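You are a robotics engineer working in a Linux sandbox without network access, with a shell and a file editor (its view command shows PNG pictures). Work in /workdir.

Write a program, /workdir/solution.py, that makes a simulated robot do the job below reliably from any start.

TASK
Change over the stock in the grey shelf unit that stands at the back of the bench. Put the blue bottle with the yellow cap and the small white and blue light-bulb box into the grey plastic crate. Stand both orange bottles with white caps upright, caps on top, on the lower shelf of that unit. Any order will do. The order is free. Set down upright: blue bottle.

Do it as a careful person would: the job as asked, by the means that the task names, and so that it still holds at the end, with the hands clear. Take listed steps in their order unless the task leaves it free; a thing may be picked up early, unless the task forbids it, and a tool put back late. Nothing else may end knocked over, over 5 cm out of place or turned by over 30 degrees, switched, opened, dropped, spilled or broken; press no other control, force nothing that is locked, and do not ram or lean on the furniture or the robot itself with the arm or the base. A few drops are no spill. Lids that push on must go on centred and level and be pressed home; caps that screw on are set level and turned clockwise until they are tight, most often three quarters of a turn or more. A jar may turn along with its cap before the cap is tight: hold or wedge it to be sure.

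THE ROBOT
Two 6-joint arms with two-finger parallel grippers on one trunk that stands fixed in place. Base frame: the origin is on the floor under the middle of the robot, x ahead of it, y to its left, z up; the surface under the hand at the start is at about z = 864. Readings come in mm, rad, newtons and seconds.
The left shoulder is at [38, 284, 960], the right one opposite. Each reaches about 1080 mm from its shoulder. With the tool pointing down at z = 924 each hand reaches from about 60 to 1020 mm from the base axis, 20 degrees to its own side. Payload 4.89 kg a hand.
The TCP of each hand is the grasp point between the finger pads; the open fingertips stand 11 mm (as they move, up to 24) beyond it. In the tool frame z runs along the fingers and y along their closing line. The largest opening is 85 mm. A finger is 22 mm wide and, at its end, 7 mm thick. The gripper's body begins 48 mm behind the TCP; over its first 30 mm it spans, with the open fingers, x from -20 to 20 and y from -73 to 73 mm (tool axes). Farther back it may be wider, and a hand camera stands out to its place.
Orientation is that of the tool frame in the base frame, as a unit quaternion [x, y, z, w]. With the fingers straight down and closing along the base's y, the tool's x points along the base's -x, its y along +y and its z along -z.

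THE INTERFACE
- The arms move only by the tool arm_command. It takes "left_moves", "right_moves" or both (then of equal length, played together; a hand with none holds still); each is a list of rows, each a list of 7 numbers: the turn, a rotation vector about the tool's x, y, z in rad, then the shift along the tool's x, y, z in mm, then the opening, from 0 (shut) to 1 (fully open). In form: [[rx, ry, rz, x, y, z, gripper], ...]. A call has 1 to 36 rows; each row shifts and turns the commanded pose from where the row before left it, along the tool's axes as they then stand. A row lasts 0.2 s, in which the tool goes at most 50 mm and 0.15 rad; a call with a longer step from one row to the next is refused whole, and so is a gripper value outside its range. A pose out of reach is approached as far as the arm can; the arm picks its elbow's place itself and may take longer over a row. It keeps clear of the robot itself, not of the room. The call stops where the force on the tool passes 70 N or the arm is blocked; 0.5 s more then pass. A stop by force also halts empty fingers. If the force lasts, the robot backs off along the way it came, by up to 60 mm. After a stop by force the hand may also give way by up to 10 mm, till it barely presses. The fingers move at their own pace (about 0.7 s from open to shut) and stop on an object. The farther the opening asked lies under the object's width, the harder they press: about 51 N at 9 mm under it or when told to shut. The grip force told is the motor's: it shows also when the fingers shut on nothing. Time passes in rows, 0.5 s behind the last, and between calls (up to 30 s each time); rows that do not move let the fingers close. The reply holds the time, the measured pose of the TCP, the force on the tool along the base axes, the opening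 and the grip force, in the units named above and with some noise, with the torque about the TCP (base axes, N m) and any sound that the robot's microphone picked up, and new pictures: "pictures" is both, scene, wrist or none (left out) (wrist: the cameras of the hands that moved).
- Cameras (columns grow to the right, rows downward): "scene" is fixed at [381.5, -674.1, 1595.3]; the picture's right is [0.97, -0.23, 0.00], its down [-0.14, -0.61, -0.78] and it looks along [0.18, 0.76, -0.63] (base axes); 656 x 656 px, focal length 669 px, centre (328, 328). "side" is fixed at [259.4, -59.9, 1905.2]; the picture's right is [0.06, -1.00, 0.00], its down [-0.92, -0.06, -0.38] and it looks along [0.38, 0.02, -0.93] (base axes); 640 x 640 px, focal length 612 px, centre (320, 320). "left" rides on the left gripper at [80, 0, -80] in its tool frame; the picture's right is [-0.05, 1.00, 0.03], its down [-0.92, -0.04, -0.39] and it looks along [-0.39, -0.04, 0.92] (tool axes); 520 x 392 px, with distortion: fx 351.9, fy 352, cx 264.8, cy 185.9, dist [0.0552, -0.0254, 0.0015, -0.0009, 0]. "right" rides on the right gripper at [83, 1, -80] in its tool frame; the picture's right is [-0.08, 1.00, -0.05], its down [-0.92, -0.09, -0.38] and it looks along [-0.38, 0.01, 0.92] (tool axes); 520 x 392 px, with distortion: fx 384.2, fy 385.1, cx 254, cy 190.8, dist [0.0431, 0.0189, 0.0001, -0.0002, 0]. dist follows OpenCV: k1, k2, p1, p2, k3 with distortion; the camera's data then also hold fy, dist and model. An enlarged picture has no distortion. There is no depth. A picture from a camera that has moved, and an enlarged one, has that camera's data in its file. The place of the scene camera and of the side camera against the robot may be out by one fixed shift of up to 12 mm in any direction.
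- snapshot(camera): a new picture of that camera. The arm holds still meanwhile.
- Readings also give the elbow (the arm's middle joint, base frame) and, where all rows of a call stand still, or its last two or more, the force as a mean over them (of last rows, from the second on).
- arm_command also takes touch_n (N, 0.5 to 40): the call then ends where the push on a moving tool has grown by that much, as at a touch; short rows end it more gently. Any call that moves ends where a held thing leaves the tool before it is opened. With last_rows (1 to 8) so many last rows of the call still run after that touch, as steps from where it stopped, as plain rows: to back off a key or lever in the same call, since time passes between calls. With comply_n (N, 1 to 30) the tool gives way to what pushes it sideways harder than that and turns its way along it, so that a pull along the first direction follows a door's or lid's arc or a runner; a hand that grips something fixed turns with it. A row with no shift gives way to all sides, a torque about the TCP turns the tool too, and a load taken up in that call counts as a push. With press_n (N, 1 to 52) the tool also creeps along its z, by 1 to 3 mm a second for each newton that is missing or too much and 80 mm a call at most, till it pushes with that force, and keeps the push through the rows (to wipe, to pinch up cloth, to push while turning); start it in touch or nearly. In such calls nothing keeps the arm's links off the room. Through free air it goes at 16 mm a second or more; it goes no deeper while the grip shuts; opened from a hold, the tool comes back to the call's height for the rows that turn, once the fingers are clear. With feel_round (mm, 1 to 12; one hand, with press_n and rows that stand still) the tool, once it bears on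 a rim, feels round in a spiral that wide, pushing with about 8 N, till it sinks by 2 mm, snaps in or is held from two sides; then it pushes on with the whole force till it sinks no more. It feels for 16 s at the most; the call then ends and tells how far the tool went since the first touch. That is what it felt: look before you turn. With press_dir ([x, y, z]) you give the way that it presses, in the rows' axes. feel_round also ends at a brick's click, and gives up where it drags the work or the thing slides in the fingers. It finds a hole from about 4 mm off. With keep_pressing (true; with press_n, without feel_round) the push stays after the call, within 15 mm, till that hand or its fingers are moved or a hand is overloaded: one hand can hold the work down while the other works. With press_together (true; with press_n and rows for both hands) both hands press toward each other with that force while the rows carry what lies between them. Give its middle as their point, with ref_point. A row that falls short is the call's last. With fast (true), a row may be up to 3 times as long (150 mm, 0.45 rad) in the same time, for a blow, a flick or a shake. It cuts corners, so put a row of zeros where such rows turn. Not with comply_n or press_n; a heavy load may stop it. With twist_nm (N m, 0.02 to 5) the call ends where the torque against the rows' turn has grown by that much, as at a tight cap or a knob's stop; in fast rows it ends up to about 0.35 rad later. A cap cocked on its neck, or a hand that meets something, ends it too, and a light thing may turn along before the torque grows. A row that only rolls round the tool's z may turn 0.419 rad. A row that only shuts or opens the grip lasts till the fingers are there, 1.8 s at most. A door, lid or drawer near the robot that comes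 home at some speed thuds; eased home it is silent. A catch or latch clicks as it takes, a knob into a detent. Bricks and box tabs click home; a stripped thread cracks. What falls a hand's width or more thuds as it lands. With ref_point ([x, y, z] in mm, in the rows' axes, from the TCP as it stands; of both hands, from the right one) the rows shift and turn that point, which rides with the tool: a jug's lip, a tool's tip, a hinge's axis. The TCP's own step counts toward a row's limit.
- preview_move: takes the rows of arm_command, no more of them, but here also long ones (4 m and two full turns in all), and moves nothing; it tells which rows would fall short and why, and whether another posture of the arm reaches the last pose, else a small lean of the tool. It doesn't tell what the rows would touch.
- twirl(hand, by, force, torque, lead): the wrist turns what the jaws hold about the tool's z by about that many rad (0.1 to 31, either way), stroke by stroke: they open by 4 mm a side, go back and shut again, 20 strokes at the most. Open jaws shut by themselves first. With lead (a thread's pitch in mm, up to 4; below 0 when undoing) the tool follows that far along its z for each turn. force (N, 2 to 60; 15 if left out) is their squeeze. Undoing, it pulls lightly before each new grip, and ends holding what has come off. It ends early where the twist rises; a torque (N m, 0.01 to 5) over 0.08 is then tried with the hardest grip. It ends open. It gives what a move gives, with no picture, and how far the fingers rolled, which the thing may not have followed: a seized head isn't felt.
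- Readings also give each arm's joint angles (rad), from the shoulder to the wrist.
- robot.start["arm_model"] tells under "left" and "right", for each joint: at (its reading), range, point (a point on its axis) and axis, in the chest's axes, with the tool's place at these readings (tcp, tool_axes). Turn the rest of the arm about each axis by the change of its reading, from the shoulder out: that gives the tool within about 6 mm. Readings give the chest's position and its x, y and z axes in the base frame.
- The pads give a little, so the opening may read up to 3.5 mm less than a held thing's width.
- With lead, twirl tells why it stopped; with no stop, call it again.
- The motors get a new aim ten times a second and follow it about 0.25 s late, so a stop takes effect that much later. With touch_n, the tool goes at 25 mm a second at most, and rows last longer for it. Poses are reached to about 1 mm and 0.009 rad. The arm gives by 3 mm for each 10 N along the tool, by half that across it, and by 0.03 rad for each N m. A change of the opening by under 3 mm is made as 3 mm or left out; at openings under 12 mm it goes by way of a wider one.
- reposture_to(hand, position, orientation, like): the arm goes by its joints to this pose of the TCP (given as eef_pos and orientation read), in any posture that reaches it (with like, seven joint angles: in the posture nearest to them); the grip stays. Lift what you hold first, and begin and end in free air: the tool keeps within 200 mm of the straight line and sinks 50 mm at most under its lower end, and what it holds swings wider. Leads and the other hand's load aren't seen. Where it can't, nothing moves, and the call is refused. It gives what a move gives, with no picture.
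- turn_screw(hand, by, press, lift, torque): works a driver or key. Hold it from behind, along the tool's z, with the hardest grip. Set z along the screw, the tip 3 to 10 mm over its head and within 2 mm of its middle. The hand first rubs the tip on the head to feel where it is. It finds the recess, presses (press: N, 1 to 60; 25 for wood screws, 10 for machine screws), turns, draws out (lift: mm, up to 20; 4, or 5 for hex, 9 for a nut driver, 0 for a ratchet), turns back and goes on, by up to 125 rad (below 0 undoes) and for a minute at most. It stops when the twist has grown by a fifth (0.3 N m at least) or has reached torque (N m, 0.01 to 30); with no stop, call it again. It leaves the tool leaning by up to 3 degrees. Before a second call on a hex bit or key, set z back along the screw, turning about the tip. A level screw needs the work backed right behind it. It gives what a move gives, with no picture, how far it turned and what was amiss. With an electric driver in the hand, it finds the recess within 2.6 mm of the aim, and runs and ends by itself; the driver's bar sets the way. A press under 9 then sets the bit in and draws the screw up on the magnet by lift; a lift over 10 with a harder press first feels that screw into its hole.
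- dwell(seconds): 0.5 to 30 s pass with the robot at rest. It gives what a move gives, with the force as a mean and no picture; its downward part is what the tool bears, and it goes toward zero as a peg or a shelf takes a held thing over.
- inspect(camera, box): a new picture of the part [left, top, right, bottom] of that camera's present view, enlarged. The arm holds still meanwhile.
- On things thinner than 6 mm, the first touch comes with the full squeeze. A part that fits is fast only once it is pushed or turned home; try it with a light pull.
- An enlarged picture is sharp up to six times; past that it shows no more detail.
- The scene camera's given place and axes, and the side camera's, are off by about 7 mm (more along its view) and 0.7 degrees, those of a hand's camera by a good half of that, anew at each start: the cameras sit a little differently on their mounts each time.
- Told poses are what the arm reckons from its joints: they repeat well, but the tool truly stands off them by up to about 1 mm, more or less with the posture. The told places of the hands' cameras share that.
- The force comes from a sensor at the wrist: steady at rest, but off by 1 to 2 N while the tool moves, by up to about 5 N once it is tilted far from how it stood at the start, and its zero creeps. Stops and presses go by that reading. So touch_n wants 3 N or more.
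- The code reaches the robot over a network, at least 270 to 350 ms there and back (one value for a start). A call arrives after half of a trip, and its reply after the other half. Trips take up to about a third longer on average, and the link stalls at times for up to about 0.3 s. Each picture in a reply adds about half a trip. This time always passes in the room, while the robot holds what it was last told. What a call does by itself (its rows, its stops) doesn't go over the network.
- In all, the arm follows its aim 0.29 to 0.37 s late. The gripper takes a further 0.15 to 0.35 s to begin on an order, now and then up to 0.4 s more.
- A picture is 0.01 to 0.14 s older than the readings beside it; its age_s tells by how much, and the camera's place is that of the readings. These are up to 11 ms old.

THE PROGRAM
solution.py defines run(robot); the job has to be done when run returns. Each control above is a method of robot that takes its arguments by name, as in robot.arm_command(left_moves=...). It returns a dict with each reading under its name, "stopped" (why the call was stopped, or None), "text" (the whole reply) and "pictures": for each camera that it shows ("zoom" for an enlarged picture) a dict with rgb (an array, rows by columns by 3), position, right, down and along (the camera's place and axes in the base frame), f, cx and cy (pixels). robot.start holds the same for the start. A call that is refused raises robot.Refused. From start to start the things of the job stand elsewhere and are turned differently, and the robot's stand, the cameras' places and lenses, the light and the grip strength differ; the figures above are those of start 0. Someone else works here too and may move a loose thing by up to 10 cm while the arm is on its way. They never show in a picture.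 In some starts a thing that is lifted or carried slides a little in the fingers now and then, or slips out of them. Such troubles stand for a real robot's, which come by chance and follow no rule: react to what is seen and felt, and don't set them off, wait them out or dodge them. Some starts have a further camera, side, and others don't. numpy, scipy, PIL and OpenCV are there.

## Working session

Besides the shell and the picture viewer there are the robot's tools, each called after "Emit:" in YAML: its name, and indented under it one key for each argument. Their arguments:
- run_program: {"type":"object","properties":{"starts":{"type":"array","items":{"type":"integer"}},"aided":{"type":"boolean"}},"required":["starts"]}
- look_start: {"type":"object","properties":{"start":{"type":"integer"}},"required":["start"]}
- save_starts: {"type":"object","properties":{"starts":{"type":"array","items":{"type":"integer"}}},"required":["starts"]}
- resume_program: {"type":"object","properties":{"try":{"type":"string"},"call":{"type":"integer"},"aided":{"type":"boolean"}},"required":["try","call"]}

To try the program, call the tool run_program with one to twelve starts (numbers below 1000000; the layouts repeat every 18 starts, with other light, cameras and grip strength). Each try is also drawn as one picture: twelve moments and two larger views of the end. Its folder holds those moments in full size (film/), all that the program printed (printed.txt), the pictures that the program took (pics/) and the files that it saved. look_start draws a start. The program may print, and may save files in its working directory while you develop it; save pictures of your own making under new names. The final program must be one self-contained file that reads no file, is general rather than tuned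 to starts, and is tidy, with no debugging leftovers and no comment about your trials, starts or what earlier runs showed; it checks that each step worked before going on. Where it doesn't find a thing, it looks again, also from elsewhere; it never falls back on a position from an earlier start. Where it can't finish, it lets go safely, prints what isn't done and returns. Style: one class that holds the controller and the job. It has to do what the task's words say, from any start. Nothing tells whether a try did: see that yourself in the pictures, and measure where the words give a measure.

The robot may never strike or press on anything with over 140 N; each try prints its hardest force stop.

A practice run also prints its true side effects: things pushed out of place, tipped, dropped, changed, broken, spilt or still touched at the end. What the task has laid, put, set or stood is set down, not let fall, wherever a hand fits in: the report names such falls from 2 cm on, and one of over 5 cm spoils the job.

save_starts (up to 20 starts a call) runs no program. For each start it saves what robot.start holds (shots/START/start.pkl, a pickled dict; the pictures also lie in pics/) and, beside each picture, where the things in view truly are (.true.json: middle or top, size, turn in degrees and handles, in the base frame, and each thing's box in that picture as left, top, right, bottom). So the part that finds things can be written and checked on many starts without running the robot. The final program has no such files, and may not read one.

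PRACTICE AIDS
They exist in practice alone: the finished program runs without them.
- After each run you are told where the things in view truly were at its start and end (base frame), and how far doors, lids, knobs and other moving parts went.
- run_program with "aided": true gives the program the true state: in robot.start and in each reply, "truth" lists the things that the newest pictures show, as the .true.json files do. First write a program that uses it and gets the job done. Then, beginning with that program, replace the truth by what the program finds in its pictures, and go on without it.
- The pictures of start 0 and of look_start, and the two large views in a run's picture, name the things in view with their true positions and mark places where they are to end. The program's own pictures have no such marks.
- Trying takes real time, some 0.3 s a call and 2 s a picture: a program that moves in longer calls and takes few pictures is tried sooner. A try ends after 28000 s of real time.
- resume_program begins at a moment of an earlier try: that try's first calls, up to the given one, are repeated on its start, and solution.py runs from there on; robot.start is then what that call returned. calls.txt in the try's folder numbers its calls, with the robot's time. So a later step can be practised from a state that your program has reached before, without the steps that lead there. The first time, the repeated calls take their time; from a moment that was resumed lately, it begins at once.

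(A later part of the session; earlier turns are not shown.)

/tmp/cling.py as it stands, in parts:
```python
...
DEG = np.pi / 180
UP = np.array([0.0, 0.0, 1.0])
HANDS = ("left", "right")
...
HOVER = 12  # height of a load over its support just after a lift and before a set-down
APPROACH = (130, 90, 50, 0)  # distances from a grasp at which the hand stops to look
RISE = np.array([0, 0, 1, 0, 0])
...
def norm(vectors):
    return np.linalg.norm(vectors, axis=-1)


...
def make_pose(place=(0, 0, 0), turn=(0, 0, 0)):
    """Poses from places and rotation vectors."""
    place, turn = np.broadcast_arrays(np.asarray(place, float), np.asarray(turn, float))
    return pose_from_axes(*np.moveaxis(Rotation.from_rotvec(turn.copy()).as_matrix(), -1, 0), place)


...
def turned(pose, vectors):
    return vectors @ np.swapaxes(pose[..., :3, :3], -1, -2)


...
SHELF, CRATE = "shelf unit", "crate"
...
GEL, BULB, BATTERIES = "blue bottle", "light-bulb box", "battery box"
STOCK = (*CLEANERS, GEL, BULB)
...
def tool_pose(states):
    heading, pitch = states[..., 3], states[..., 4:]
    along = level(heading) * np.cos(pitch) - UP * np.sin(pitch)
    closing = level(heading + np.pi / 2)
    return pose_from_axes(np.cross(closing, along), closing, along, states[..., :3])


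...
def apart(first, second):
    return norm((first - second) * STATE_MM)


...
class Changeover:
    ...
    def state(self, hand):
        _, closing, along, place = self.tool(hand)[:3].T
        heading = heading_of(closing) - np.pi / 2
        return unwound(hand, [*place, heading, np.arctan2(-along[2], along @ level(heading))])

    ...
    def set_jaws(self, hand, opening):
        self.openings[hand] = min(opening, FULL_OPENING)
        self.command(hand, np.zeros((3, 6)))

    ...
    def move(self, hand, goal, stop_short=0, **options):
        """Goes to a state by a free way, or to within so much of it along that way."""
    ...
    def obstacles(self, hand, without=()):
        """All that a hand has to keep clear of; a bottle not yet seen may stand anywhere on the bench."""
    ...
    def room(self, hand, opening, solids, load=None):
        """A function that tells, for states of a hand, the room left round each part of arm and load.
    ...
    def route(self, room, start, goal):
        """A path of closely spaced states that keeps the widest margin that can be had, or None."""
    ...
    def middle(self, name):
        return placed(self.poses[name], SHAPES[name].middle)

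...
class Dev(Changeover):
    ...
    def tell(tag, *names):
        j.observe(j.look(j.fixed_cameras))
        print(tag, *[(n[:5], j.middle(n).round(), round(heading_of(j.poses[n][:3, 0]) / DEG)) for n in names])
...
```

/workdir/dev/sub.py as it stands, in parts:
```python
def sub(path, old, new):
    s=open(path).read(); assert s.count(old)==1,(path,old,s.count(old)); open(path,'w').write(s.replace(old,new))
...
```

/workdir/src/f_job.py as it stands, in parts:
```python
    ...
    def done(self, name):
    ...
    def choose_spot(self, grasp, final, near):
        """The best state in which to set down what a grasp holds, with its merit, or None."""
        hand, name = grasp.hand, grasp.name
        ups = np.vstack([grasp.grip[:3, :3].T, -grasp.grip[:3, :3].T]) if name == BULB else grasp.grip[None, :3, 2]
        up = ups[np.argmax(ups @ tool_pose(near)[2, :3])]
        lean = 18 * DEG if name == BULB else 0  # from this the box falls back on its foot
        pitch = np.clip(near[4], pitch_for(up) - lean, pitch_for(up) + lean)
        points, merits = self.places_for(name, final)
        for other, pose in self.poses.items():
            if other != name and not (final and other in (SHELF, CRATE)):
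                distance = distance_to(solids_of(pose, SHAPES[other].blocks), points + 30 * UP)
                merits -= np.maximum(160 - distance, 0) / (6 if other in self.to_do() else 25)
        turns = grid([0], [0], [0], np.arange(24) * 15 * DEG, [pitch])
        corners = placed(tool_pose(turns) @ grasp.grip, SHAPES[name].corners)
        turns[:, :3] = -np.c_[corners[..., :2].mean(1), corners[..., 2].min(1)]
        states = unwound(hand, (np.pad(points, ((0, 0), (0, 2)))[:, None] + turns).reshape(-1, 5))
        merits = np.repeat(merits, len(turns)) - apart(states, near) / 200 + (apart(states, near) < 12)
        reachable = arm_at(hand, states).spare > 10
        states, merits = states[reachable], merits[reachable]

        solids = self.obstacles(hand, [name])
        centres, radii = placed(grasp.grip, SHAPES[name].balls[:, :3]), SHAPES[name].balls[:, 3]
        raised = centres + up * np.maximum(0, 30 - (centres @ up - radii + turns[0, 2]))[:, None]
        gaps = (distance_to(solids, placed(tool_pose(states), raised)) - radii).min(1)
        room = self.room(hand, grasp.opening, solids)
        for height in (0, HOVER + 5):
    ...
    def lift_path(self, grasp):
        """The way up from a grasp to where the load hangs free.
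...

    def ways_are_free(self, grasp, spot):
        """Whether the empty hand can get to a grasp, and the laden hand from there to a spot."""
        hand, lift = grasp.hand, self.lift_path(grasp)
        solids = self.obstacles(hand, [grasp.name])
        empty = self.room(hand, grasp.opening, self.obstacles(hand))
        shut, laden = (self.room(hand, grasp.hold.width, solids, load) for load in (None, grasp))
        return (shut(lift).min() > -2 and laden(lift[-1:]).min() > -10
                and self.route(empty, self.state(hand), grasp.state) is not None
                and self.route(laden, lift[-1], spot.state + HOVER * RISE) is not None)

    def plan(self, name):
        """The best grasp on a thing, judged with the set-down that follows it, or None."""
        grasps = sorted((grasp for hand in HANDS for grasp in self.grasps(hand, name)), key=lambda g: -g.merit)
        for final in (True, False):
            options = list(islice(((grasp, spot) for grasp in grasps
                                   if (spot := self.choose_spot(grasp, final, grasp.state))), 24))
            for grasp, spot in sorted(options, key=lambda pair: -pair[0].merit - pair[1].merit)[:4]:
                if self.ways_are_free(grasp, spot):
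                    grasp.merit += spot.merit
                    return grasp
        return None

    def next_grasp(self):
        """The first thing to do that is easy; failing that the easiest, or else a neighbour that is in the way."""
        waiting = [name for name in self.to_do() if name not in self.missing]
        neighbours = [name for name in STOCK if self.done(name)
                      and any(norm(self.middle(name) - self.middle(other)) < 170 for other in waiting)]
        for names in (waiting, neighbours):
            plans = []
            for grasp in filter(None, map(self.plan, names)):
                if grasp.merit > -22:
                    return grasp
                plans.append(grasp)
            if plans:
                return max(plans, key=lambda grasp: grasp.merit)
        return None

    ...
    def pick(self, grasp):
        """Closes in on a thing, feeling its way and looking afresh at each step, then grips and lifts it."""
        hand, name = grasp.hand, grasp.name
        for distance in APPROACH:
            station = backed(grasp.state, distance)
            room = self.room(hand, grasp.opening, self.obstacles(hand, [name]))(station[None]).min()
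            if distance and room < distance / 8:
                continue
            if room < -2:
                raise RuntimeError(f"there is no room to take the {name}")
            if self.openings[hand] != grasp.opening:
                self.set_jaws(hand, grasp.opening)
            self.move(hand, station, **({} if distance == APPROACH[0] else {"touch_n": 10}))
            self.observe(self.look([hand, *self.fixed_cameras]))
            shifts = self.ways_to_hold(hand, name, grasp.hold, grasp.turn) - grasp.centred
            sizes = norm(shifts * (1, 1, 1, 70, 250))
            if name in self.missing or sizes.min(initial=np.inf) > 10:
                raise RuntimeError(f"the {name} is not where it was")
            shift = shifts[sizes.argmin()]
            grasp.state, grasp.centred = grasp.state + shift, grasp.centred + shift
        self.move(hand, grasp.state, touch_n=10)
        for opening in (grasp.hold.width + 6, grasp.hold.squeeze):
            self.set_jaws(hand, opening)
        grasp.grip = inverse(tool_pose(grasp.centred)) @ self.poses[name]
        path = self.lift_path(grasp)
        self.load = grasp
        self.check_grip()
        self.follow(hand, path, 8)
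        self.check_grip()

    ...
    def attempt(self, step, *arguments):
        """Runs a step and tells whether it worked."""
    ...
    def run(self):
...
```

```bash
cd /workdir && for f in dev/build.sh dev/all.sh dev/fall.py dev/why.py dev/res2.sh dev/sub.py dev/off.py dev/fake.py dev/wrap.py; do echo "### $f"; cat $f; done
```

```text
### dev/build.sh
#!/bin/bash
# usage: build.sh final|dev|aided
cd /workdir
cat src/[a-f]_*.py > solution.py
case $1 in
 final) cat src/g_tail.py >> solution.py;;
 dev) sed 's/@AIDED@/False/' dev/wrap.py >> solution.py;;
 drops) sed 's/@AIDED@/False/; s/DROPS = False/DROPS = True/' dev/wrap.py >> solution.py;;
 aided) sed 's/@AIDED@/True/' dev/wrap.py >> solution.py;;
esac
python3 -c "import ast;ast.parse(open('/workdir/solution.py').read())" && wc -l solution.py
### dev/all.sh
#!/bin/bash
# offline planning check: all.sh first last
export OMP_NUM_THREADS=1 OPENBLAS_NUM_THREADS=1; cd /workdir
python3 dev/fake.py $(seq $1 2 $2) > /tmp/a.txt 2>&1 &  python3 dev/fake.py $(seq $(($1+1)) 2 $2) > /tmp/b.txt 2>&1; wait
cat /tmp/a.txt /tmp/b.txt | grep -v "changed over" | grep -v -E " m-([0-9]|1[0-9]|2[0-2]) [^/]*$" | sed "s/arc[01] //; s/  */ /g; s/\['battery box'\]//" | tr '\n' '|' | sed 's/|==/\n/g'
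### dev/fall.py
"""fall.py thing region seeds...: can a fallen thing be brought to its place?"""
import os;os.environ['OMP_NUM_THREADS']=os.environ['OPENBLAS_NUM_THREADS']='1'
import sys,io,contextlib,re;sys.path.insert(0,'/workdir/dev')
from fake import *
def fallen(seed,name,region):
    r=np.random.default_rng(seed);U=r.uniform;P=layout(seed%18);S=P[SHELF]
    if name!=CLEANERS[1]:
        y=max((-240,240,0,120,-120),key=lambda y:min(abs(placed(inverse(S),P[k][:3,3])[1]-y) for k in(GEL,BULB)))
        P[CLEANERS[1]]=S@lp(-15,y,70,90)
    if name==GEL: P[BULB]=P[CRATE]@lp(75*r.choice([-1,1]),U(-35,35),12,U(0,90))
    for _ in range(5000):
        base={'crate':P[CRATE]@lp(U(-120,120),U(-90,90),12,U(0,360)),'bench':S@lp(U(-500,-100),U(-350,250),0,U(0,360)),'shelf':S@lp(U(-65,50),U(-250,250),70,U(0,360))}[region]
        P[name]=base@make_pose((0,0,30 if name==BULB else 22.5),(-np.pi/2,0,0))@make_pose(-SHAPES[name].middle)
        pts=placed(P[name],SHAPES[name].outline[:,:3]);pts[:,2]=P[name][2,3]
        if distance_to([s for m in P if m!=name for s in solids_of(P[m],SHAPES[m].blocks)]+solids_of(S,KEEP_OUT),pts).min()>1: return P
class K(J):
    def survey(s):
        s.calibrate(0)
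        for h in HANDS: s.stand_aside(h)
if __name__=='__main__':
  name=[k for k in SHAPES if k.startswith(sys.argv[1])][0];region=sys.argv[2];bad=0;t=time.time()
  for n in map(int,sys.argv[3:]):
    F=Fake(n%18);j=F.job=K(F);j.P=fallen(n,name,region);B=inverse(j.P[CRATE if region=='crate' else SHELF])@j.P[name];o=io.StringIO()
    real=j.to_do;j.to_do=lambda:[] if j.done(name) else real()
    with contextlib.redirect_stdout(o): j.run()
    o=o.getvalue();m=[int(x) for x in re.findall(r' m(-\d+)',o)]
    if VERB: print(o)
    if 'Not done' in o: bad+=1;print(f'  {n}/{n%18} foot',B[:2,3].round(),'top',placed(B,2*SHAPES[name].middle)[:2].round(),m,flush=True)
  print(name,region,'failed',bad,'of',len(sys.argv)-3,'%.0f s'%(time.time()-t))
### dev/why.py
"""why.py thing region seed: the grasps on a fallen thing and what speaks against each"""
import sys;sys.path.insert(0,'/workdir/dev')
from fall import *
name=[k for k in SHAPES if k.startswith(sys.argv[1])][0];n=int(sys.argv[3])
F=Fake(n%18);j=F.job=K(F);j.P=fallen(n,name,sys.argv[2])
if n==5054: j.P[name]=lp(452,199,898,152)@make_pose(turn=(-np.pi/2,0,0))@make_pose((0,0,-113))
j.survey();print('axis',round(heading_of(j.poses[name][:3,2])/DEG),j.middle(name))
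for h in HANDS:
  seen=set()
  for g in j.grasps(h,name):
    key=(g.hold.point[2],*sd(g.state)[3:])
    if key in seen: continue
    seen.add(key);sp=[j.choose_spot(g,f,g.state) for f in(True,False)];L=j.lift_path(g);S=j.obstacles(h,[name])
    print(h[0],*key,round(g.merit),[s and (*sd(s.state)[3:].tolist(),round(s.merit),j.ways_are_free(g,s)) for s in sp],round(j.room(h,g.hold.width,S)(L).min()),round(j.room(h,g.hold.width,S,g)(L[-1:]).min()))
### dev/res2.sh
#!/bin/bash
# res2.sh < code : aided solution that takes the true poses and runs code (indented by 4)
cd /workdir; dev/build.sh aided
cat >> solution.py <<'F'
def run(robot):
    st = dict(robot.start); st['pictures'] = {}
    for c in ('scene', 'right', 'left', 'side'):
        try: st['pictures'].update(robot.snapshot(camera=c)['pictures'])
        except robot.Refused: pass
    t = Tap(robot); t.start = st; j = Dev(t); j.group = 0; j.drops = {}; j.file = open('log.pkl', 'wb'); pickle.dump(st, j.file)
    j.surveyed = True; j.openings = {h: min(j.reading[h + '_grip_width'], 85) for h in HANDS}
    j.observe(j.look(j.cameras))
    def tell(tag, *names):
        j.observe(j.look(j.fixed_cameras))
        print(tag, *[(n[:5], j.middle(n).round(), round(heading_of(j.poses[n][:3, 0]) / DEG)) for n in names])
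F
cat >> solution.py
### dev/sub.py
def sub(path, old, new):
    s=open(path).read(); assert s.count(old)==1,(path,old,s.count(old)); open(path,'w').write(s.replace(old,new))
A,B,C,D,V,F=['/workdir/src/'+n for n in ('a_head.py','b_shapes.py','c_robot.py','d_class.py','e_vision.py','f_job.py')]
### dev/off.py
"""offline helpers: load the class from src and feed it logged views"""
import os
os.environ['OMP_NUM_THREADS']=os.environ['OPENBLAS_NUM_THREADS']='1'
import sys,glob,pickle,time,json
sys.path.insert(0,'/workdir/dev')
from logs import load,pic
from mont import mont
exec(''.join(open(f).read() for f in sorted(glob.glob('/workdir/src/[a-f]_*.py'))).replace('return SimpleNamespace(pose=pose, evidence=evidence, shown=shown, quality=evidence / (shown + .05))','self.trace.append(SimpleNamespace(pose=pose, evidence=evidence, shown=shown, quality=evidence / (shown + .05))); return self.trace[-1]').replace('rate = self.judge(name, views)','rate = self.judge(name, views); self.trace = []'))
exec(open('/workdir/dev/wrap.py').read().replace('@AIDED@','False').split('class Tap')[0])
cv2.setNumThreads(1)
RUNS=sorted(os.path.basename(os.path.dirname(p)) for p in glob.glob('/workdir/runs/009*/log.pkl'))
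def job(start): return Changeover(SimpleNamespace(start=start,Refused=OSError))
def view_of(J,e):
    J.reading=e['reading'];v=J.make_view(e['camera'],pic(e));v.e=e;return v
def diff(n,a,b,pt=None):
    pt=SHAPES[n].middle if pt is None else pt
    dy=(heading_of(b[:3,0])-heading_of(a[:3,0]))/DEG;m=90 if n==BULB else 360 if n==SHELF else 180
    return np.r_[placed(b,pt)-placed(a,pt),np.arccos(np.clip(a[:3,2]@b[:3,2],-1,1))/DEG,(dy+m/2)%m-m/2]
def draw(J,v,n,poses,size=400,crop=True):
    im=np.uint8(255*(v.rgb[...,::-1].clip(0,255)/255)**.8);im[np.isfinite(v.robot),2]=np.maximum(im[np.isfinite(v.robot),2],110)
    im[v.distances.min(0)==0]=(255,255,0)
    h,w=v.robot.shape
    if v.camera in HANDS or not crop: x0,y0,s=0,0,size/w;H=int(size*h/w)
    else:
        c=placed(J.into(v)@poses[0],SHAPES[n].middle);r=(SHAPES[n].middle[2]+50)*v.focal/c[2]*(2 if n==CRATE else 1);x0,y0=J.pixels(v,c)-(r*4/3,r);s=size/r*3/8;H=size*3//4
    im=cv2.warpAffine(im,np.array([[s,0,-x0*s],[0,s,-y0*s]]),(size,H))
    for P,col in zip(poses,((0,255,0),(255,0,255),(0,0,255))):
        _,p,_,_=J.contour(SHAPES[n].outline,(J.into(v)@P)[None])
        for q in (J.pixels(v,p[p[:,2]>10])-(x0,y0))*s: cv2.circle(im,tuple(int(a) for a in (q*16).clip(-9999,99999)),28,col,-1,cv2.LINE_AA,4)
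    return im
### dev/fake.py
import sys,pickle,time;sys.path.insert(0,'/workdir/dev')
from tr import truth
exec(compile(''.join(open(f'/workdir/src/{f}.py').read() for f in ('a_head','b_shapes','c_robot','d_class','f_job')),'all','exec'))
np.set_printoptions(suppress=True,precision=1,linewidth=170)
lp=lambda *a:level_pose(np.array([*a[:3],a[3]*DEG]))
def layout(s):
    P=layout1(s);Q=layout1(s+18)
    c=[k for k in SHAPES if k in P and k in Q][0]
    for k in Q: P.setdefault(k,P[c]@inverse(Q[c])@Q[k])
    L=lp(0,-52,35,-90)@make_pose(turn=(-np.pi/2,0,0))@make_pose((0,0,-113))
    if CRATE not in P: P[CRATE]=P[CLEANERS[1]]@inverse(L)
    P.setdefault(CLEANERS[1],P[CRATE]@L)
    return P
def layout1(s):
    P={}
    for t in truth(s):
        n=t['name']
        if 'yaw' not in t:
            if 'bulb' not in n: continue
            c=np.array(t['corners']);c=c[c[:,2]<c[:,2].mean()];d=c[1:]-c[0];t=dict(t,yaw=heading_of(d[norm(d).argmin()])/DEG,tilt=0,size=[60,60,115])
        if n=='lower display shelf': P[SHELF]=lp(*(np.array(t['top'])-70*UP),t['yaw']+90)
        elif 'centre' in t and 'cap' not in n and n[:4] in('bath','batt','boxe','grey','toil'):
            k={'bathroom cleaner bottle':CLEANERS[t['tilt']>45],'battery box':BATTERIES,'boxed bulb':BULB,'grey tote':CRATE,'toilet gel bottle':GEL}[n]
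            P[k]=lp(*t['centre'],t['yaw'])@make_pose(turn=(-t['tilt']*DEG,0,0))@make_pose((0,0,-t['size'][2]/2))
    return P
def rand_layout(seed):
    r=np.random.default_rng(seed);U=r.uniform
    sh=inverse(lp(U(-1030,-860),U(-195,-10),-U(850,868),U(-7,7)))
    while True:
        P={SHELF:sh,CRATE:sh@lp(U(-470,-297),U(-142,162),0,U(-180,180)),GEL:sh@lp(U(-49,55),U(-28,241),70,U(-180,180)),BULB:sh@lp(U(-43,40),U(-267,22),70,U(-180,180)),
         CLEANERS[0]:sh@lp(U(-600,-320),U(-643,-64),0,U(-180,180)),BATTERIES:sh@lp(U(-580,-305),U(-610,-320),0,U(-180,180))}
        ok=norm(P[GEL][:2,3]-P[BULB][:2,3])>100
        for n in P:
            if n==SHELF: continue
            pts=placed(P[n],SHAPES[n].outline[:,:3]);pts[:,2]=P[n][2,3]+(60 if n==CRATE else 30)
            if distance_to([s for m in P if m!=n for s in solids_of(P[m],SHAPES[m].blocks)],pts).min()<(4 if n in(GEL,BULB) else 20): ok=False
        if ok: break
    P[CLEANERS[1]]=P[CRATE]@lp(0,-52,35,-90)@make_pose(turn=(-np.pi/2,0,0))@make_pose((0,0,-113))
    return P
import os;VERB=os.environ.get('V')
class Fake:
    class Refused(Exception): pass
    def __init__(s,n):
        s.start=pickle.load(open(f'/workdir/shots/{n}/start.pkl','rb'));s.r=dict(s.start);s.t=0;s.touch=False
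    def arm_command(s,touch_n=None,**k):
        (key,rows),=k.items();h=key[:-6];r=s.r=dict(s.r);r['stopped']=None;assert 1<=len(rows)<=36
        T=make_pose(r[h+'_eef_pos'],Rotation.from_quat(r[h+'_orientation']).as_rotvec());J=s.job
        for row in rows:
            assert norm(np.array(row[:3]))<=.15 and norm(np.array(row[3:6]))<=50,row
            T=T@make_pose(row[3:6],row[:3]);s.t+=.2
            if J.load and touch_n:
                c=placed(T@J.load.grip,SHAPES[J.load.name].corners)
                if distance_to(J.obstacles(h,[J.load.name]),c).min()<=0: r['stopped']='touch';s.touch=True;break
        if not J.load: s.touch=False
        r[h+'_eef_pos']=T[:3,3];r[h+'_orientation']=Rotation.from_matrix(T[:3,:3]).as_quat();s.t+=.8
        w=rows[-1][6]*85;r[h+'_grip_width']=w or J.cur.hold.width;r[h+'_grip_force']=7;r[h+'_ft_force']=[0,0,5.*s.touch]
        return r
sd=lambda s:np.r_[s[:3],s[3:]/DEG].round().astype(int)
class J(Changeover):
    def look(s,c): return []
    def observe(s,v): pass
    def take_stock(s): pass
    def locate(s,n,v,**k): s.poses.setdefault(n,s.P[n]);s.missing.discard(n)
    def settled(s,n,p): return p
    def calibrate(s,v): s.surveyed=True;s.poses=s.P;s.missing-=set(s.P)
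    def viewpoint(s,h,t,*a):
        v=super().viewpoint(h,t,*a)
        if v is None or VERB: print('   view',h,np.array(a)/(DEG,DEG,1),v is not None and (sd(v),round(norm(v[:3]-t))))
        return v
    def transfer(s,g):
        s.cur=g;s.log=[];print(f'  {g.name[:6]:6} {g.hand[0]} z{g.hold.point[2]:.0f} {sd(g.state)[3:]} m{g.merit:.0f} {sd(g.state-g.centred)[:4] if (g.state!=g.centred).any() else ""} t{g.turn/DEG:.0f} arc{abs(s.lift_path(g)[-1,4]-g.state[4])/DEG:.0f}',end=' ')
        try: super().transfer(g)
        finally: print(' '.join(s.log))
    def set_down(s,*a):
        super().set_down(*a);n=s.load.name
        s.log.append(f'-> {sd(s.state(s.load.hand))[3:]} {placed(inverse(s.poses[SHELF if n in CLEANERS else CRATE]),s.poses[n][:3,3]).round().astype(int)}')
    def follow(s,h,path,*a,**k):
        g=s.present_room(h)(path).min(1);L=apart(path[1:],path[:-1])
        if hasattr(s,'log') and (L.sum()>1500 or s.load and L.sum()>800 or g.min()<4 and L.sum()>35 and a!=(8,)): s.log.append(f'{"L" if s.load else "e"}{L.sum():.0f}/{g.min():.0f}/{L[g[1:]<15].sum():.0f}')
        if k.get('touch_n')==10 and L.sum()>100: s.log.append(f'GUARD{L.sum():.0f}/')
        return super().follow(h,path,*a,**k)
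if __name__=='__main__':
  for n in map(int,sys.argv[1:]):
    F=Fake(n if n<100 else n%12);j=F.job=J(F);j.P=layout(n) if n<100 else rand_layout(n);t=time.time();print('==',n,[k for k in SHAPES if k not in j.P] or '')
    j.run();print(f'   cpu {time.time()-t:.0f} robot {F.t:.0f}')
### dev/wrap.py


# ================= development wrapper =================
import pickle, time
np.set_printoptions(suppress=True, precision=1, linewidth=200)
AIDED_MODE = @AIDED@
DROPS = False
sd = lambda s: np.r_[s[:3], s[3:] / DEG].round().astype(int)
lp = lambda *a: level_pose(np.array([*a[:3], a[3] * DEG]))
TNAME = {'bathroom cleaner bottle': 'O', 'battery box': BATTERIES, 'boxed bulb': BULB, 'grey tote': CRATE, 'toilet gel bottle': GEL}
def true_poses(T, old):
    T = T['things'] if isinstance(T, dict) else T
    P = {}
    for t in T:
        if t['name'] == 'lower display shelf': P[SHELF] = lp(*(np.array(t['top']) - 70 * UP), t['yaw'] + 90)
        if t['name'] == 'tote' and 'top' in t: P[CRATE] = lp(*(np.array(t['top']) - 12 * UP), t['yaw'])
        k = TNAME.get(t['name'])
        if not k: continue
        c = np.array(t['centre'])
        if k == 'O':
            k = CLEANERS[t['tilt'] > 45]
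            if all(n in old for n in CLEANERS): k = min(CLEANERS, key=lambda n: norm(placed(old[n], 113 * UP) - c))
        if 'yaw' not in t:
            if k == BULB and 'corners' in t:
                q = np.array(t['corners']); d = (np.roll(q, 1, 0) - q)[:, :2]
                P[k] = lp(*(c - 57.5 * UP), np.angle((norm(d) * np.exp(4j * heading_of(d))).sum()) / 4 / DEG)
            elif k in old: P[k] = old[k].copy(); P[k][:3, 3] += c - placed(old[k], SHAPES[k].middle)
            continue
        pose = lp(*c, t['yaw']) @ make_pose(turn=(-t['tilt'] * DEG * (t['tilt'] > 60), 0, 0))
        caps = [np.array(u['centre']) - c for u in T if u['name'] == t['name'].replace('bottle', 'cap') and u is not t]
        caps = [d for d in caps if abs(norm(d) - 101.5) < 4]
        if caps and t['tilt'] > 0:
            z = unit(caps[0]); x = level(np.array(t['yaw'] * DEG)); x = unit(x - z * (x @ z)); pose = pose_from_axes(x, np.cross(z, x), z, c)
        elif t['tilt'] > 0 and k in old: pose[:3, :3] = old[k][:3, :3]
        P[k] = pose @ make_pose((0, 0, -t['size'][2] / 2))
    return P
class Tap:
    def __init__(s, r): s.r = r; s.start = r.start; s.Refused = r.Refused; s.n = 0; s.truth = None
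    def __getattr__(s, k):
        def f(**a):
            rep = getattr(s.r, k)(**a); s.n += 1
            if 'truth' in rep and k == 'inspect': s.truth = rep['truth']
            if rep.get('stopped') and not a.get('touch_n', 9) < 5: print(f'   #{s.n} STOP', rep['stopped'][:150])
            for line in rep['text'].split('\n'):
                if 'sound' in line or 'heard' in line or 'thud' in line or 'short by' in line: print(f'   #{s.n}', line[:150])
            return rep
        return f
class Dev(Changeover):
    def make_view(s, camera, picture):
        tp = true_poses(s.robot.truth, s.poses) if s.robot.truth else {}
        pic = dict(picture, rgb=cv2.imencode('.png', picture['rgb'])[1])
        pickle.dump(dict(camera=camera, picture=pic, reading={k: v for k, v in s.reading.items() if k not in ('pictures', 'truth')}, truth=tp, raw=s.robot.truth, poses=dict(s.poses), mounts=dict(s.mounts), missing=set(s.missing),
                         load=s.load and dict(name=s.load.name, hand=s.load.hand, grip=s.load.grip), call=s.robot.n, group=s.group, surveyed=s.surveyed), s.file); s.file.flush()
        v = SimpleNamespace() if AIDED_MODE else super().make_view(camera, picture)
        v.truth = tp
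        return v
    def look(s, cameras):
        s.group += 1
        return super().look(cameras)
    def diff(s, n, a, b):
        pt = s.load.hold.point if s.load and s.load.name == n else SHAPES[n].middle
        dy = (heading_of(b[:3, 0]) - heading_of(a[:3, 0])) / DEG; m = 90 if n == BULB else 180
        return placed(b, pt) - placed(a, pt), np.arccos(np.clip(a[:3, 2] @ b[:3, 2], -1, 1)) / DEG, (dy + m / 2) % m - m / 2
    def observe(s, views):
        old = dict(s.poses); tp = {}; was = set(s.missing)
        for v in views: tp.update(v.truth)
        if AIDED_MODE:
            s.poses.update(tp); s.missing -= set(tp)
            if s.load: s.load.grip = inverse(s.tool(s.load.hand)) @ s.poses[s.load.name]
        else: super().observe(views)
        if was != s.missing: print(f'   g{s.group} missing', s.missing)
        for tag, ref, lim in (('moved', old, 12), ('ERROR', tp, 5)):
            for n in ref:
                if n in s.poses:
                    d, a, y = s.diff(n, ref[n], s.poses[n])
                    if (norm(d) > lim or a > lim - 1 or abs(y) > lim + 2) and not (tag == 'ERROR' and n == BULB and s.holding(n)): print(f'   g{s.group} #{s.robot.n} {tag} {n[:7]}{"*" if s.load and s.load.name == n else ""} {d} tilt {a:.1f} yaw {y:.0f}')
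    def locate(s, name, views, *a, **k):
        if AIDED_MODE: s.observe(views)
        else: return super().locate(name, views, *a, **k)
    def calibrate(s, views):
        if AIDED_MODE: return s.observe(views)
        super().calibrate(views)
        if s.missing: print('   not found', s.missing)
    def transfer(s, g):
        print(f'#{s.robot.n} g{s.group} {g.name[:5]} {g.hand[0]} z{g.hold.point[2]} m{g.merit:.0f}' + f' turn {g.turn/DEG:.0f}' * bool(g.turn))
        super().transfer(g)
    def follow(s, hand, path, *a, **k):
        if s.load and s.drops and s.load.name in s.drops and not k:
            run = np.cumsum(norm(np.diff(path[:, :3], axis=0)))
            if run[-1] < s.drops[s.load.name]: s.drops[s.load.name] -= run[-1]
            else:
                i = max(2, int((run < s.drops.pop(s.load.name)).sum())); super().follow(hand, path[:i], *a)
                n = s.load.name; print('   DROP', n[:5], '#', s.robot.n, s.middle(n), 'h %.0f' % (s.poses[n] - s.settled(n, s.poses[n][None])[0])[2, 3])
                w = s.openings[hand]; s.set_jaws(hand, s.load.opening); s.set_jaws(hand, w)
                return 'left the tool'
        return super().follow(hand, path, *a, **k)
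    def check_grip(s):
        h = s.load.hand; r = s.reading; n = s.robot.n
        try: super().check_grip()
        finally:
            if s.robot.n != n: print(f'   slack #{n}+{s.robot.n - n}', r[h + '_grip_width'], r[h + '_grip_force'], '>', s.reading[h + '_grip_width'], s.reading[h + '_grip_force'])
    def pick(s, g):
        super().pick(g)
        if g.name == BULB and not 4 < s.reading[g.hand + '_grip_force'] < 8: print('   w', s.reading[g.hand + '_grip_width'], 'N', s.reading[g.hand + '_grip_force'])
    def let_go(s):
        n = s.robot.n; g = s.load; before = s.poses[g.name]; super().let_go()
        aside = placed(inverse(s.tool(g.hand)) @ s.poses[g.name], g.hold.point)[1]
        if s.robot.n - n > 7 or abs(aside) > 6 or g.name in s.missing: print(f'   let go #{n}+{s.robot.n - n} aside {aside:.1f}', s.missing)
    def set_down(s, *a):
        h = s.load.hand; z = s.state(h)[2]; f = s.reading[h + '_ft_force']; n = s.robot.n
        try: super().set_down(*a)
        finally:
            if s.robot.n - n != 3 or abs(s.state(h)[2] - z + 13) > 3.5: print(f'   set down #{s.robot.n} ({s.robot.n - n}) dz {s.state(h)[2] - z:.1f} dF {np.subtract(s.reading[h + "_ft_force"], f)}')
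def run(robot):
    j = Dev(Tap(robot)); j.group = 0; r = np.random.default_rng(int(abs(robot.start['left_eef_pos'][0]) * 10)); j.drops = {n: r.uniform(25, 170) for n in r.choice(STOCK, 2, replace=False)} if DROPS else {}; j.file = open('log.pkl', 'wb'); t = time.time(); c = time.process_time()
    pickle.dump(robot.start, j.file)
    try: j.run()
    finally: j.file.close(); print(f'calls {j.robot.n} robot {j.reading["t"]:.0f} real {time.time() - t:.0f} cpu {time.process_time() - c:.0f}')
```

```bash
cd /workdir && time python3 dev/why.py second crate 5054; (python3 dev/fall.py second crate $(seq 0 17) > /tmp/f1.txt &  python3 dev/fall.py second bench $(seq 0 17) > /tmp/f2.txt; wait); cat /tmp/f1.txt /tmp/f2.txt
```

```text
axis -118 [451.1 197.2 898. ]
l 110 -118 75 -24 [None, None] 4 9
l 110 62 98 -29 [None, None] 6 10
l 110 62 106 -22 [None, None] 8 10
r 110 -118 75 -23 [None, None] 4 9
r 110 62 98 -29 [None, None] 6 10
r 110 62 106 -22 [None, None] 8 10
  4/4 foot [  89. -112.] top [123. 116.] [-12, -20, -9]
  7/7 foot [-83.  53.] top [144.  90.] [-19, -10, -29]
  14/14 foot [118.  68.] top [-112.   81.] [-19, -9, -31, -20, -20, -20, -20, -20, -20, -20, -20, -20, -20, -20, -20, -20, -20, -20]
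second orange bottle crate failed 3 of 18 238 s
  0/0 foot [-271. -315.] top [ -43. -345.] [-8, -10, -9]
  2/2 foot [-184.  212.] top [-411.  246.] [-8, -15, -10]
  8/8 foot [-112.  261.] top [-257.   83.] [-10, -9, -27]
  12/12 foot [-200.  120.] top [-43. 288.] [-8, -14, -9]
  14/14 foot [-190.  145.] top [-122.  -75.] [-9, -9, -8]
  15/15 foot [-160. -182.] top [-113.   43.] [-9, -12, -10]
second orange bottle bench failed 6 of 18 160 s
real	0m0.643s
user	0m0.578s
sys	0m0.062s
```

```bash
cd /workdir && cp -r src old/src_v3b && python3 - <<'E'
exec(open('/workdir/dev/sub.py').read())
sub(F,'''        """The best state in which to set down what a grasp holds, with its merit, or None."""
        hand, name = grasp.hand, grasp.name
        ups = np.vstack([grasp.grip[:3, :3].T, -grasp.grip[:3, :3].T]) if name == BULB else grasp.grip[None, :3, 2]
''','''        """The best state in which to set down what a grasp holds, with its merit, or None.

        A fallen bottle that is held by its waist is meanwhile laid flat, with its cap toward the shelf."""
        hand, name, axes = grasp.hand, grasp.name, grasp.grip[:3, :3].T
        ups = np.vstack([axes, -axes]) if name == BULB or (grasp.hold.axis == 0 and not final) else axes[2:]
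''')
sub(F,'''        merits = np.repeat(merits, len(turns)) - apart(states, near) / 200 + (apart(states, near) < 12)
''','''        merits = np.add.outer(merits, 10 * (not final) * turned(tool_pose(turns), axes[2]) @ self.poses[SHELF][:3, 0])
        merits = merits.ravel() - apart(states, near) / 200 + (apart(states, near) < 12)
''')
sub(F,'''    def next_grasp(self):
''','''    def in_the_way(self, name, others):
        """Whether one of some other things could be taken if this one were gone."""
        pose, self.poses[name] = self.poses[name], make_pose(-1000 * UP)
        freed = any(map(self.plan, others))
        self.poses[name] = pose
        return freed

    def next_grasp(self):
''')
sub(F,'''        neighbours = [name for name in STOCK if self.done(name)
                      and any(norm(self.middle(name) - self.middle(other)) < 170 for other in waiting)]
''','''        neighbours = (name for name in STOCK if self.done(name) and self.in_the_way(name, waiting))
''')
E
python3 dev/why.py second crate 5054; (python3 dev/fall.py second crate $(seq 0 17) > /tmp/f1.txt &  python3 dev/fall.py second bench $(seq 0 17) > /tmp/f2.txt; wait); cat /tmp/f1.txt /tmp/f2.txt
```

```text
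axis -118 [451.1 197.2 898. ]
l 110 -118 75 -24 [None, (0, 75, -30, True)] 4 9
l 110 62 98 -29 [None, (-165, 98, -31, True)] 6 10
l 110 62 106 -22 [None, (-165, 106, -32, True)] 8 10
r 110 -118 75 -23 [None, (0, 75, -30, True)] 4 9
r 110 62 98 -29 [None, (180, 98, -29, True)] 6 10
r 110 62 106 -22 [None, (180, 106, -30, True)] 8 10
  4/4 foot [  89. -112.] top [123. 116.] [-12, -20, -9]
  7/7 foot [-83.  53.] top [144.  90.] [-19, -10, -29]
  14/14 foot [118.  68.] top [-112.   81.] [-19, -9, -31]
second orange bottle crate failed 3 of 18 198 s
  0/0 foot [-271. -315.] top [ -43. -345.] [-8, -10, -9]
  2/2 foot [-184.  212.] top [-411.  246.] [-8, -15, -10]
  12/12 foot [-200.  120.] top [-43. 288.] [-8, -14, -9]
  15/15 foot [-160. -182.] top [-113.   43.] [-9, -12, -10]
second orange bottle bench failed 4 of 18 200 s
```

```bash
cd /workdir && for n in 0 2 12 15; do echo bench $n; python3 dev/why.py second bench $n; done; for n in 4 7 14; do echo crate $n; python3 dev/why.py second crate $n; done
```

```text
bench 0
axis -4 [ 724.4 -212.6  886.5]
bench 2
axis 170 [649.8 273.1 884.5]
l 215 -10 45 -9 [None, (-15, 135, -34, True)] 3 16
l 215 -10 60 -7 [None, (-15, 150, -36, True)] 2 11
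l 215 -10 75 -7 [None, None] 2 14
l 215 -10 90 -6 [None, None] 3 15
l 215 -10 98 -6 [None, None] 2 12
l 215 -10 106 -7 [None, None] -6 -6
l 110 -10 75 -16 [None, (-165, 75, -29, True)] 11 11
l 110 170 90 -32 [(-30, 0, -29, True), (0, 90, -28, True)] 3 5
l 110 -10 90 -32 [None, (-165, 90, -28, True)] 6 11
l 110 170 98 -22 [(-45, 8, -24, True), (0, 98, -28, True)] 5 6
l 110 170 106 -20 [(-45, 16, -23, True), (0, 106, -28, True)] 6 8
r 215 -10 60 -10 [None, (-30, 150, -36, np.False_)] 2 -37
r 215 -10 75 -7 [None, None] -15 -32
r 215 170 90 -6 [(30, 0, -23, np.False_), (45, 0, -37, np.False_)] -32 -39
r 215 -10 90 -6 [None, None] -32 -39
r 215 170 98 -6 [(-30, 8, -21, np.False_), (150, 8, -34, np.False_)] -23 -33
r 215 -10 98 -7 [None, None] -20 -31
r 215 170 106 -7 [(0, 16, -24, np.False_), (150, 16, -34, np.False_)] -23 -31
r 110 -10 75 -16 [None, (165, 75, -29, True)] 11 11
r 110 170 98 -26 [None, (0, 98, -28, True)] 9 11
r 110 170 106 -16 [(0, 16, -31, True), (0, 106, -28, True)] 11 11
bench 12
axis 94 [ 411.3 1042.2  886.5]
bench 15
axis 72 [806.9 -81.9 886.5]
crate 4
axis 102 [695.5 327.  900.5]
crate 7
axis -79 [686.5   3.5 888.5]
crate 14
axis 79 [571.5 154.5 898.5]
```

```bash
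cd /workdir && python3 - <<'E'
exec(open('/workdir/dev/sub.py').read())
s=open(F).read()
i=s.index('    def ways_are_free');k=s.index('    def plan(')
sub(F,s[i:k],'''    def can_lift(self, grasp):
        lift, solids = self.lift_path(grasp), self.obstacles(grasp.hand, [grasp.name])
        shut, laden = (self.room(grasp.hand, grasp.hold.width, solids, load) for load in (None, grasp))
        return shut(lift).min() > -2 and laden(lift[-1:]).min() > -10

    def ways_are_free(self, grasp, spot):
        """Whether the empty hand can get to a grasp, and the laden hand from there to a spot."""
        hand = grasp.hand
        empty = self.room(hand, grasp.opening, self.obstacles(hand))
        laden = self.room(hand, grasp.hold.width, self.obstacles(hand, [grasp.name]), grasp)
        return (self.route(empty, self.state(hand), grasp.state) is not None
                and self.route(laden, self.lift_path(grasp)[-1], spot.state + HOVER * RISE) is not None)

''')
sub(F,'''                                   if (spot := self.choose_spot(grasp, final, grasp.state))), 24))''','''                                   if (spot := self.choose_spot(grasp, final, grasp.state))), 24))''')
sub(F,'''for grasp in grasps
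                                   if (spot''','''for grasp in filter(self.can_lift, grasps)
                                   if (spot''')
E
(python3 dev/fall.py second bench 2 8 14 $(seq 18 33) > /tmp/f1.txt &  (python3 dev/fall.py blue crate $(seq 0 11); python3 dev/fall.py blue bench $(seq 0 11)) > /tmp/f2.txt; wait); cat /tmp/f1.txt /tmp/f2.txt
```

```text
  21/3 foot [-194. -294.] top [ -12. -154.] [-9, -9, -10]
second orange bottle bench failed 1 of 19 253 s
  2/2 foot [-103.   53.] top [109.  88.] [-10]
  4/4 foot [-101.  -44.] top [ 104. -110.] [-9]
  5/5 foot [-94. 112.] top [-125. -101.] [-10]
blue bottle crate failed 3 of 12 93 s
  6/6 foot [-292. -141.] top [ -91. -216.] [-8]
  11/11 foot [-101.  143.] top [-274.  270.] [-9]
blue bottle bench failed 2 of 12 88 s
```

```bash
cd /workdir && dev/all.sh 0 17
```

```text
== 0 | cpu 16 robot 251
 2 | first r z150 [ 2 38] m-21 t0 e50/4/50 -> [-30 38] [ -5 -240 68] e120/4/80| light- l z85 [-35 45] m-25 t0 -> [75 45] [100 70 10]| second r z215 [28 90] m-26 [-4 7 0 0] t0 arc60 e90/3/75 -> [0 0] [ -5 -40 68]| cpu 30 robot 261
 4 | first l z215 [-15 0] m-9 t0 GUARD829/ -> [0 0] [ -5 -200 68]| cpu 20 robot 234
 6 | blue b l z184 [ 0 16] m-11 t0 L533/3/34 -> [-45 16] [-100 -35 10]| cpu 26 robot 241
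 8 | first r z215 [-15 8] m-9 t0 GUARD584/ -> [0 8] [-25 -60 68]| light- r z85 [-43 30] m-27 [5 6 0 0] t-14 e50/3/32 L817/12/4 -> [105 30] [-75 -35 10]| cpu 17 robot 246
 10 | light- l z85 [-14 38] m-18 [-2 -8 0 0] t0 e50/4/41 -> [-15 38] [50 0 10]| cpu 17 robot 240
 12 | cpu 14 robot 222
 14 | cpu 13 robot 244
 16 | light- l z85 [-11 38] m-11 [-2 -8 0 0] t0 e50/4/50 -> [-60 38] [-75 0 10]| blue b l z184 [15 16] m-11 t0 L844/11/0 -> [105 16] [100 0 10]| cpu 16 robot 259
 1 | cpu 14 robot 253
 3 | cpu 14 robot 251
 5 | second l z215 [145 90] m-17 [-5 -7 0 0] t0 arc39 L831/13/0 -> [0 0] [ -5 -200 68]| cpu 17 robot 261
 7 | light- l z85 [36 38] m-11 [-5 6 0 0] t0 GUARD843/ e50/4/50 -> [30 38] [-75 35 10]| first l z215 [-30 0] m-10 t0 L846/11/0 -> [-30 0] [-25 -20 68]| cpu 18 robot 246
 9 | light- l z85 [-21 45] m-15 [-3 -7 0 0] t0 e50/4/50 -> [ 0 45] [75 35 10]| cpu 14 robot 263
 11 | blue b l z184 [ 0 16] m-23 t0 -> [15 16] [100 70 10]| cpu 31 robot 234
 13 | cpu 23 robot 245
 15 | cpu 15 robot 239
 17 | cpu 13 robot 243|
```

```bash
cd /workdir && python3 - <<'E'
exec(open('/workdir/dev/sub.py').read())
sub(F,'''            self.move(hand, station, **({} if distance == APPROACH[0] else {"touch_n": 10}))
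''','''            if apart(self.state(hand), station) > 100:
                self.move(hand, station, stop_short=40)
            self.move(hand, station, touch_n=10)
''')
E
dev/all.sh 0 17 | grep -c -E "GUARD|Not done"; cat /tmp/a.txt /tmp/b.txt | grep -c "changed over"; grep -h -E "GUARD|:" /tmp/a.txt /tmp/b.txt
dev/res2.sh <<'E'
    j.survey = lambda: None
    for h in HANDS:
        j.set_jaws(h, 67); j.attempt(j.withdraw, h); j.attempt(j.stand_aside, h)
    j.attempt(j.take_stock)
    tell('start', *STOCK)
    j.run()
E
```

```text
0
18
1507 solution.py
```

Emit:
resume_program:
  try: "041_start5054"
  call: 63
  aided: true

```text
start 5054: the program ran to its end; ended at 601 s after 291 calls; force stops 0; side effects: none; picture: runs/054_start5054/film.png
truly, at the start (base frame, mm): bathroom cleaner bottle middle [446.0, 175.0, 898.0], turned 172.0 degrees; lower display shelf top [967.0, 122.0, 934.0], turned -90.0 degrees; boxed bulb middle [968.0, -110.0, 991.0], turned -138.0 degrees; tote top [498.0, 168.0, 876.0], turned -98.0 degrees; toilet gel bottle middle [955.0, 122.0, 1028.0], turned 3.0 degrees; bathroom cleaner bottle middle [645.0, -144.0, 977.0], turned 151.0 degrees; bathroom cleaner cap middle [645.0, -144.0, 1078.0], turned 151.0 degrees; bathroom cleaner cap middle [432.0, 75.0, 898.0], turned 172.0 degrees; grey tote middle [498.0, 168.0, 919.0], turned -98.0 degrees; battery box middle [484.0, -268.0, 884.0], turned -90.0 degrees
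truly, at the end (base frame, mm): bathroom cleaner bottle middle [944.0, -99.0, 1047.0], turned -103.0 degrees; lower display shelf top [967.0, 122.0, 934.0], turned -90.0 degrees; boxed bulb middle [573.0, 209.0, 933.0]; tote top [497.0, 168.0, 876.0], turned -98.0 degrees; toilet gel bottle middle [552.0, 60.0, 970.0], turned -57.0 degrees; bathroom cleaner bottle middle [942.0, 103.0, 1047.0], turned 146.0 degrees; kitchen scale middle [680.0, -735.0, 873.0], turned -90.0 degrees; clear key middle [797.0, -381.0, 966.0], slid to -0.0 (shut 0.0, open 2.0)
truly, parts that move: print key slides from 0 (shut) to 2 (open) mm: -0 at the start, -0 to -0 on the way, -0 at the end; clear key slides from 0 (shut) to 2 (open) mm: -0 at the start, -0 to -0 on the way, -0 at the end; labeller roll lid turns from 0 (shut) to 105 (open) degrees: -0 at the start, -0 to -0 on the way, -0 at the end; left bench drawer slides from 0 (shut) to 330 (open) mm: 0 at the start, 0 to 0 on the way, 0 at the end; order carton front flap turns from -90 (shut) to 60 (open) degrees: 6 at the start, 6 to 6 on the way, 6 at the end
   g1 missing {'battery box'}
start ('first', array([ 645., -144.,  979.]), 151) ('secon', array([451., 197., 898.]), 152) ('blue ', array([ 955.,  122., 1042.]), 3) ('light', array([ 968., -110.,  991.]), -138)
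#16 g3 blue  l z184 m-19
   g10 missing set()
#71 g13 first r z215 m-9
#127 g23 light r z85 m-34 turn 14
#180 g33 secon r z110 m-49
carry: there is no place for the second orange bottle as it is held
carry: there is no place for the second orange bottle as it is held
   g40 #215 moved second * [-0.4  0.4 -4.9] tilt 28.8 yaw 1
   set down #224 (4) dz -12.2 dF [-0.5  0.1  5.6]
#238 g44 secon r z215 m-15
The stock is changed over.
```

View /workdir/runs/054_start5054/film.png

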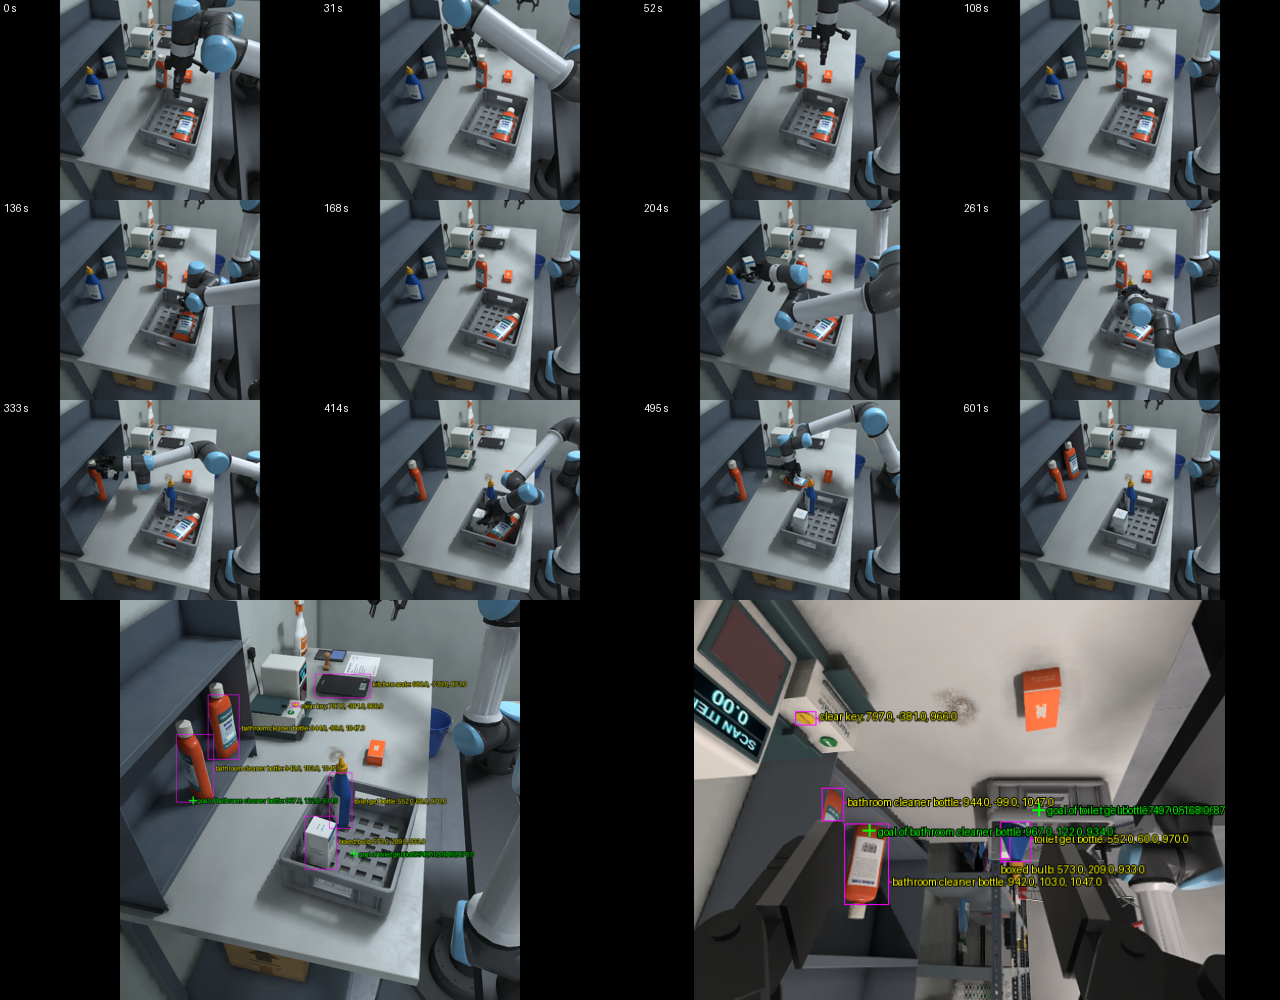

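```bash
cd /workdir && dev/res2.sh <<'E'
    for h in HANDS:
        j.set_jaws(h, 85); j.attempt(j.withdraw, h); j.attempt(j.stand_aside, h)
    j.attempt(j.take_stock)
    for i in range(4):
        g = j.plan(BULB); print('pitch', round(g.state[4] / DEG))
        j.attempt(j.transfer, g); j.attempt(j.stand_aside, g.hand); j.attempt(j.take_stock)
        tell('after', BULB)
E
```

```text
1507 solution.py
```

Emit:
resume_program:
  try: "041_start5054"
  call: 264
  aided: true

```text
start 5054: the program ran to its end; ended at 774 s after 200 calls; force stops 0; side effects: bath cleaner was dropped, not set down; picture: runs/055_start5054/film.png
truly, at the start (base frame, mm): bathroom cleaner bottle middle [446.0, 175.0, 898.0], turned 172.0 degrees; lower display shelf top [967.0, 122.0, 934.0], turned -90.0 degrees; boxed bulb middle [968.0, -110.0, 991.0], turned -138.0 degrees; tote top [498.0, 168.0, 876.0], turned -98.0 degrees; toilet gel bottle middle [955.0, 122.0, 1028.0], turned 3.0 degrees; bathroom cleaner bottle middle [645.0, -144.0, 977.0], turned 151.0 degrees; bathroom cleaner cap middle [645.0, -144.0, 1078.0], turned 151.0 degrees; bathroom cleaner cap middle [432.0, 75.0, 898.0], turned 172.0 degrees; grey tote middle [498.0, 168.0, 919.0], turned -98.0 degrees; battery box middle [484.0, -268.0, 884.0], turned -90.0 degrees
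truly, at the end (base frame, mm): bathroom cleaner bottle middle [452.0, 199.0, 898.0], turned 152.0 degrees; lower display shelf top [967.0, 122.0, 934.0], turned -90.0 degrees; boxed bulb middle [565.0, 191.0, 933.0]; tote top [497.0, 168.0, 876.0], turned -98.0 degrees; toilet gel bottle middle [553.0, 58.0, 970.0], turned -57.0 degrees; bathroom cleaner bottle middle [942.0, 103.0, 1047.0], turned 150.0 degrees
truly, parts that move: left bench drawer slides from 0 (shut) to 330 (open) mm: 0 at the start, 0 to 0 on the way, 0 at the end
   g1 missing {'battery box'}
pitch 106
#14 g2 light l z85 m-28
   slack #35+1 54.7 1.3 > 51.8 6.5
after ('light', array([569., 183., 933.]), 0)
pitch 106
#64 g12 light l z85 m-28
after ('light', array([569., 184., 933.]), -1)
pitch 106
#108 g21 light l z85 m-28
after ('light', array([568., 184., 933.]), -2)
pitch 106
#152 g30 light l z85 m-28
after ('light', array([565., 191., 933.]), -1)
```

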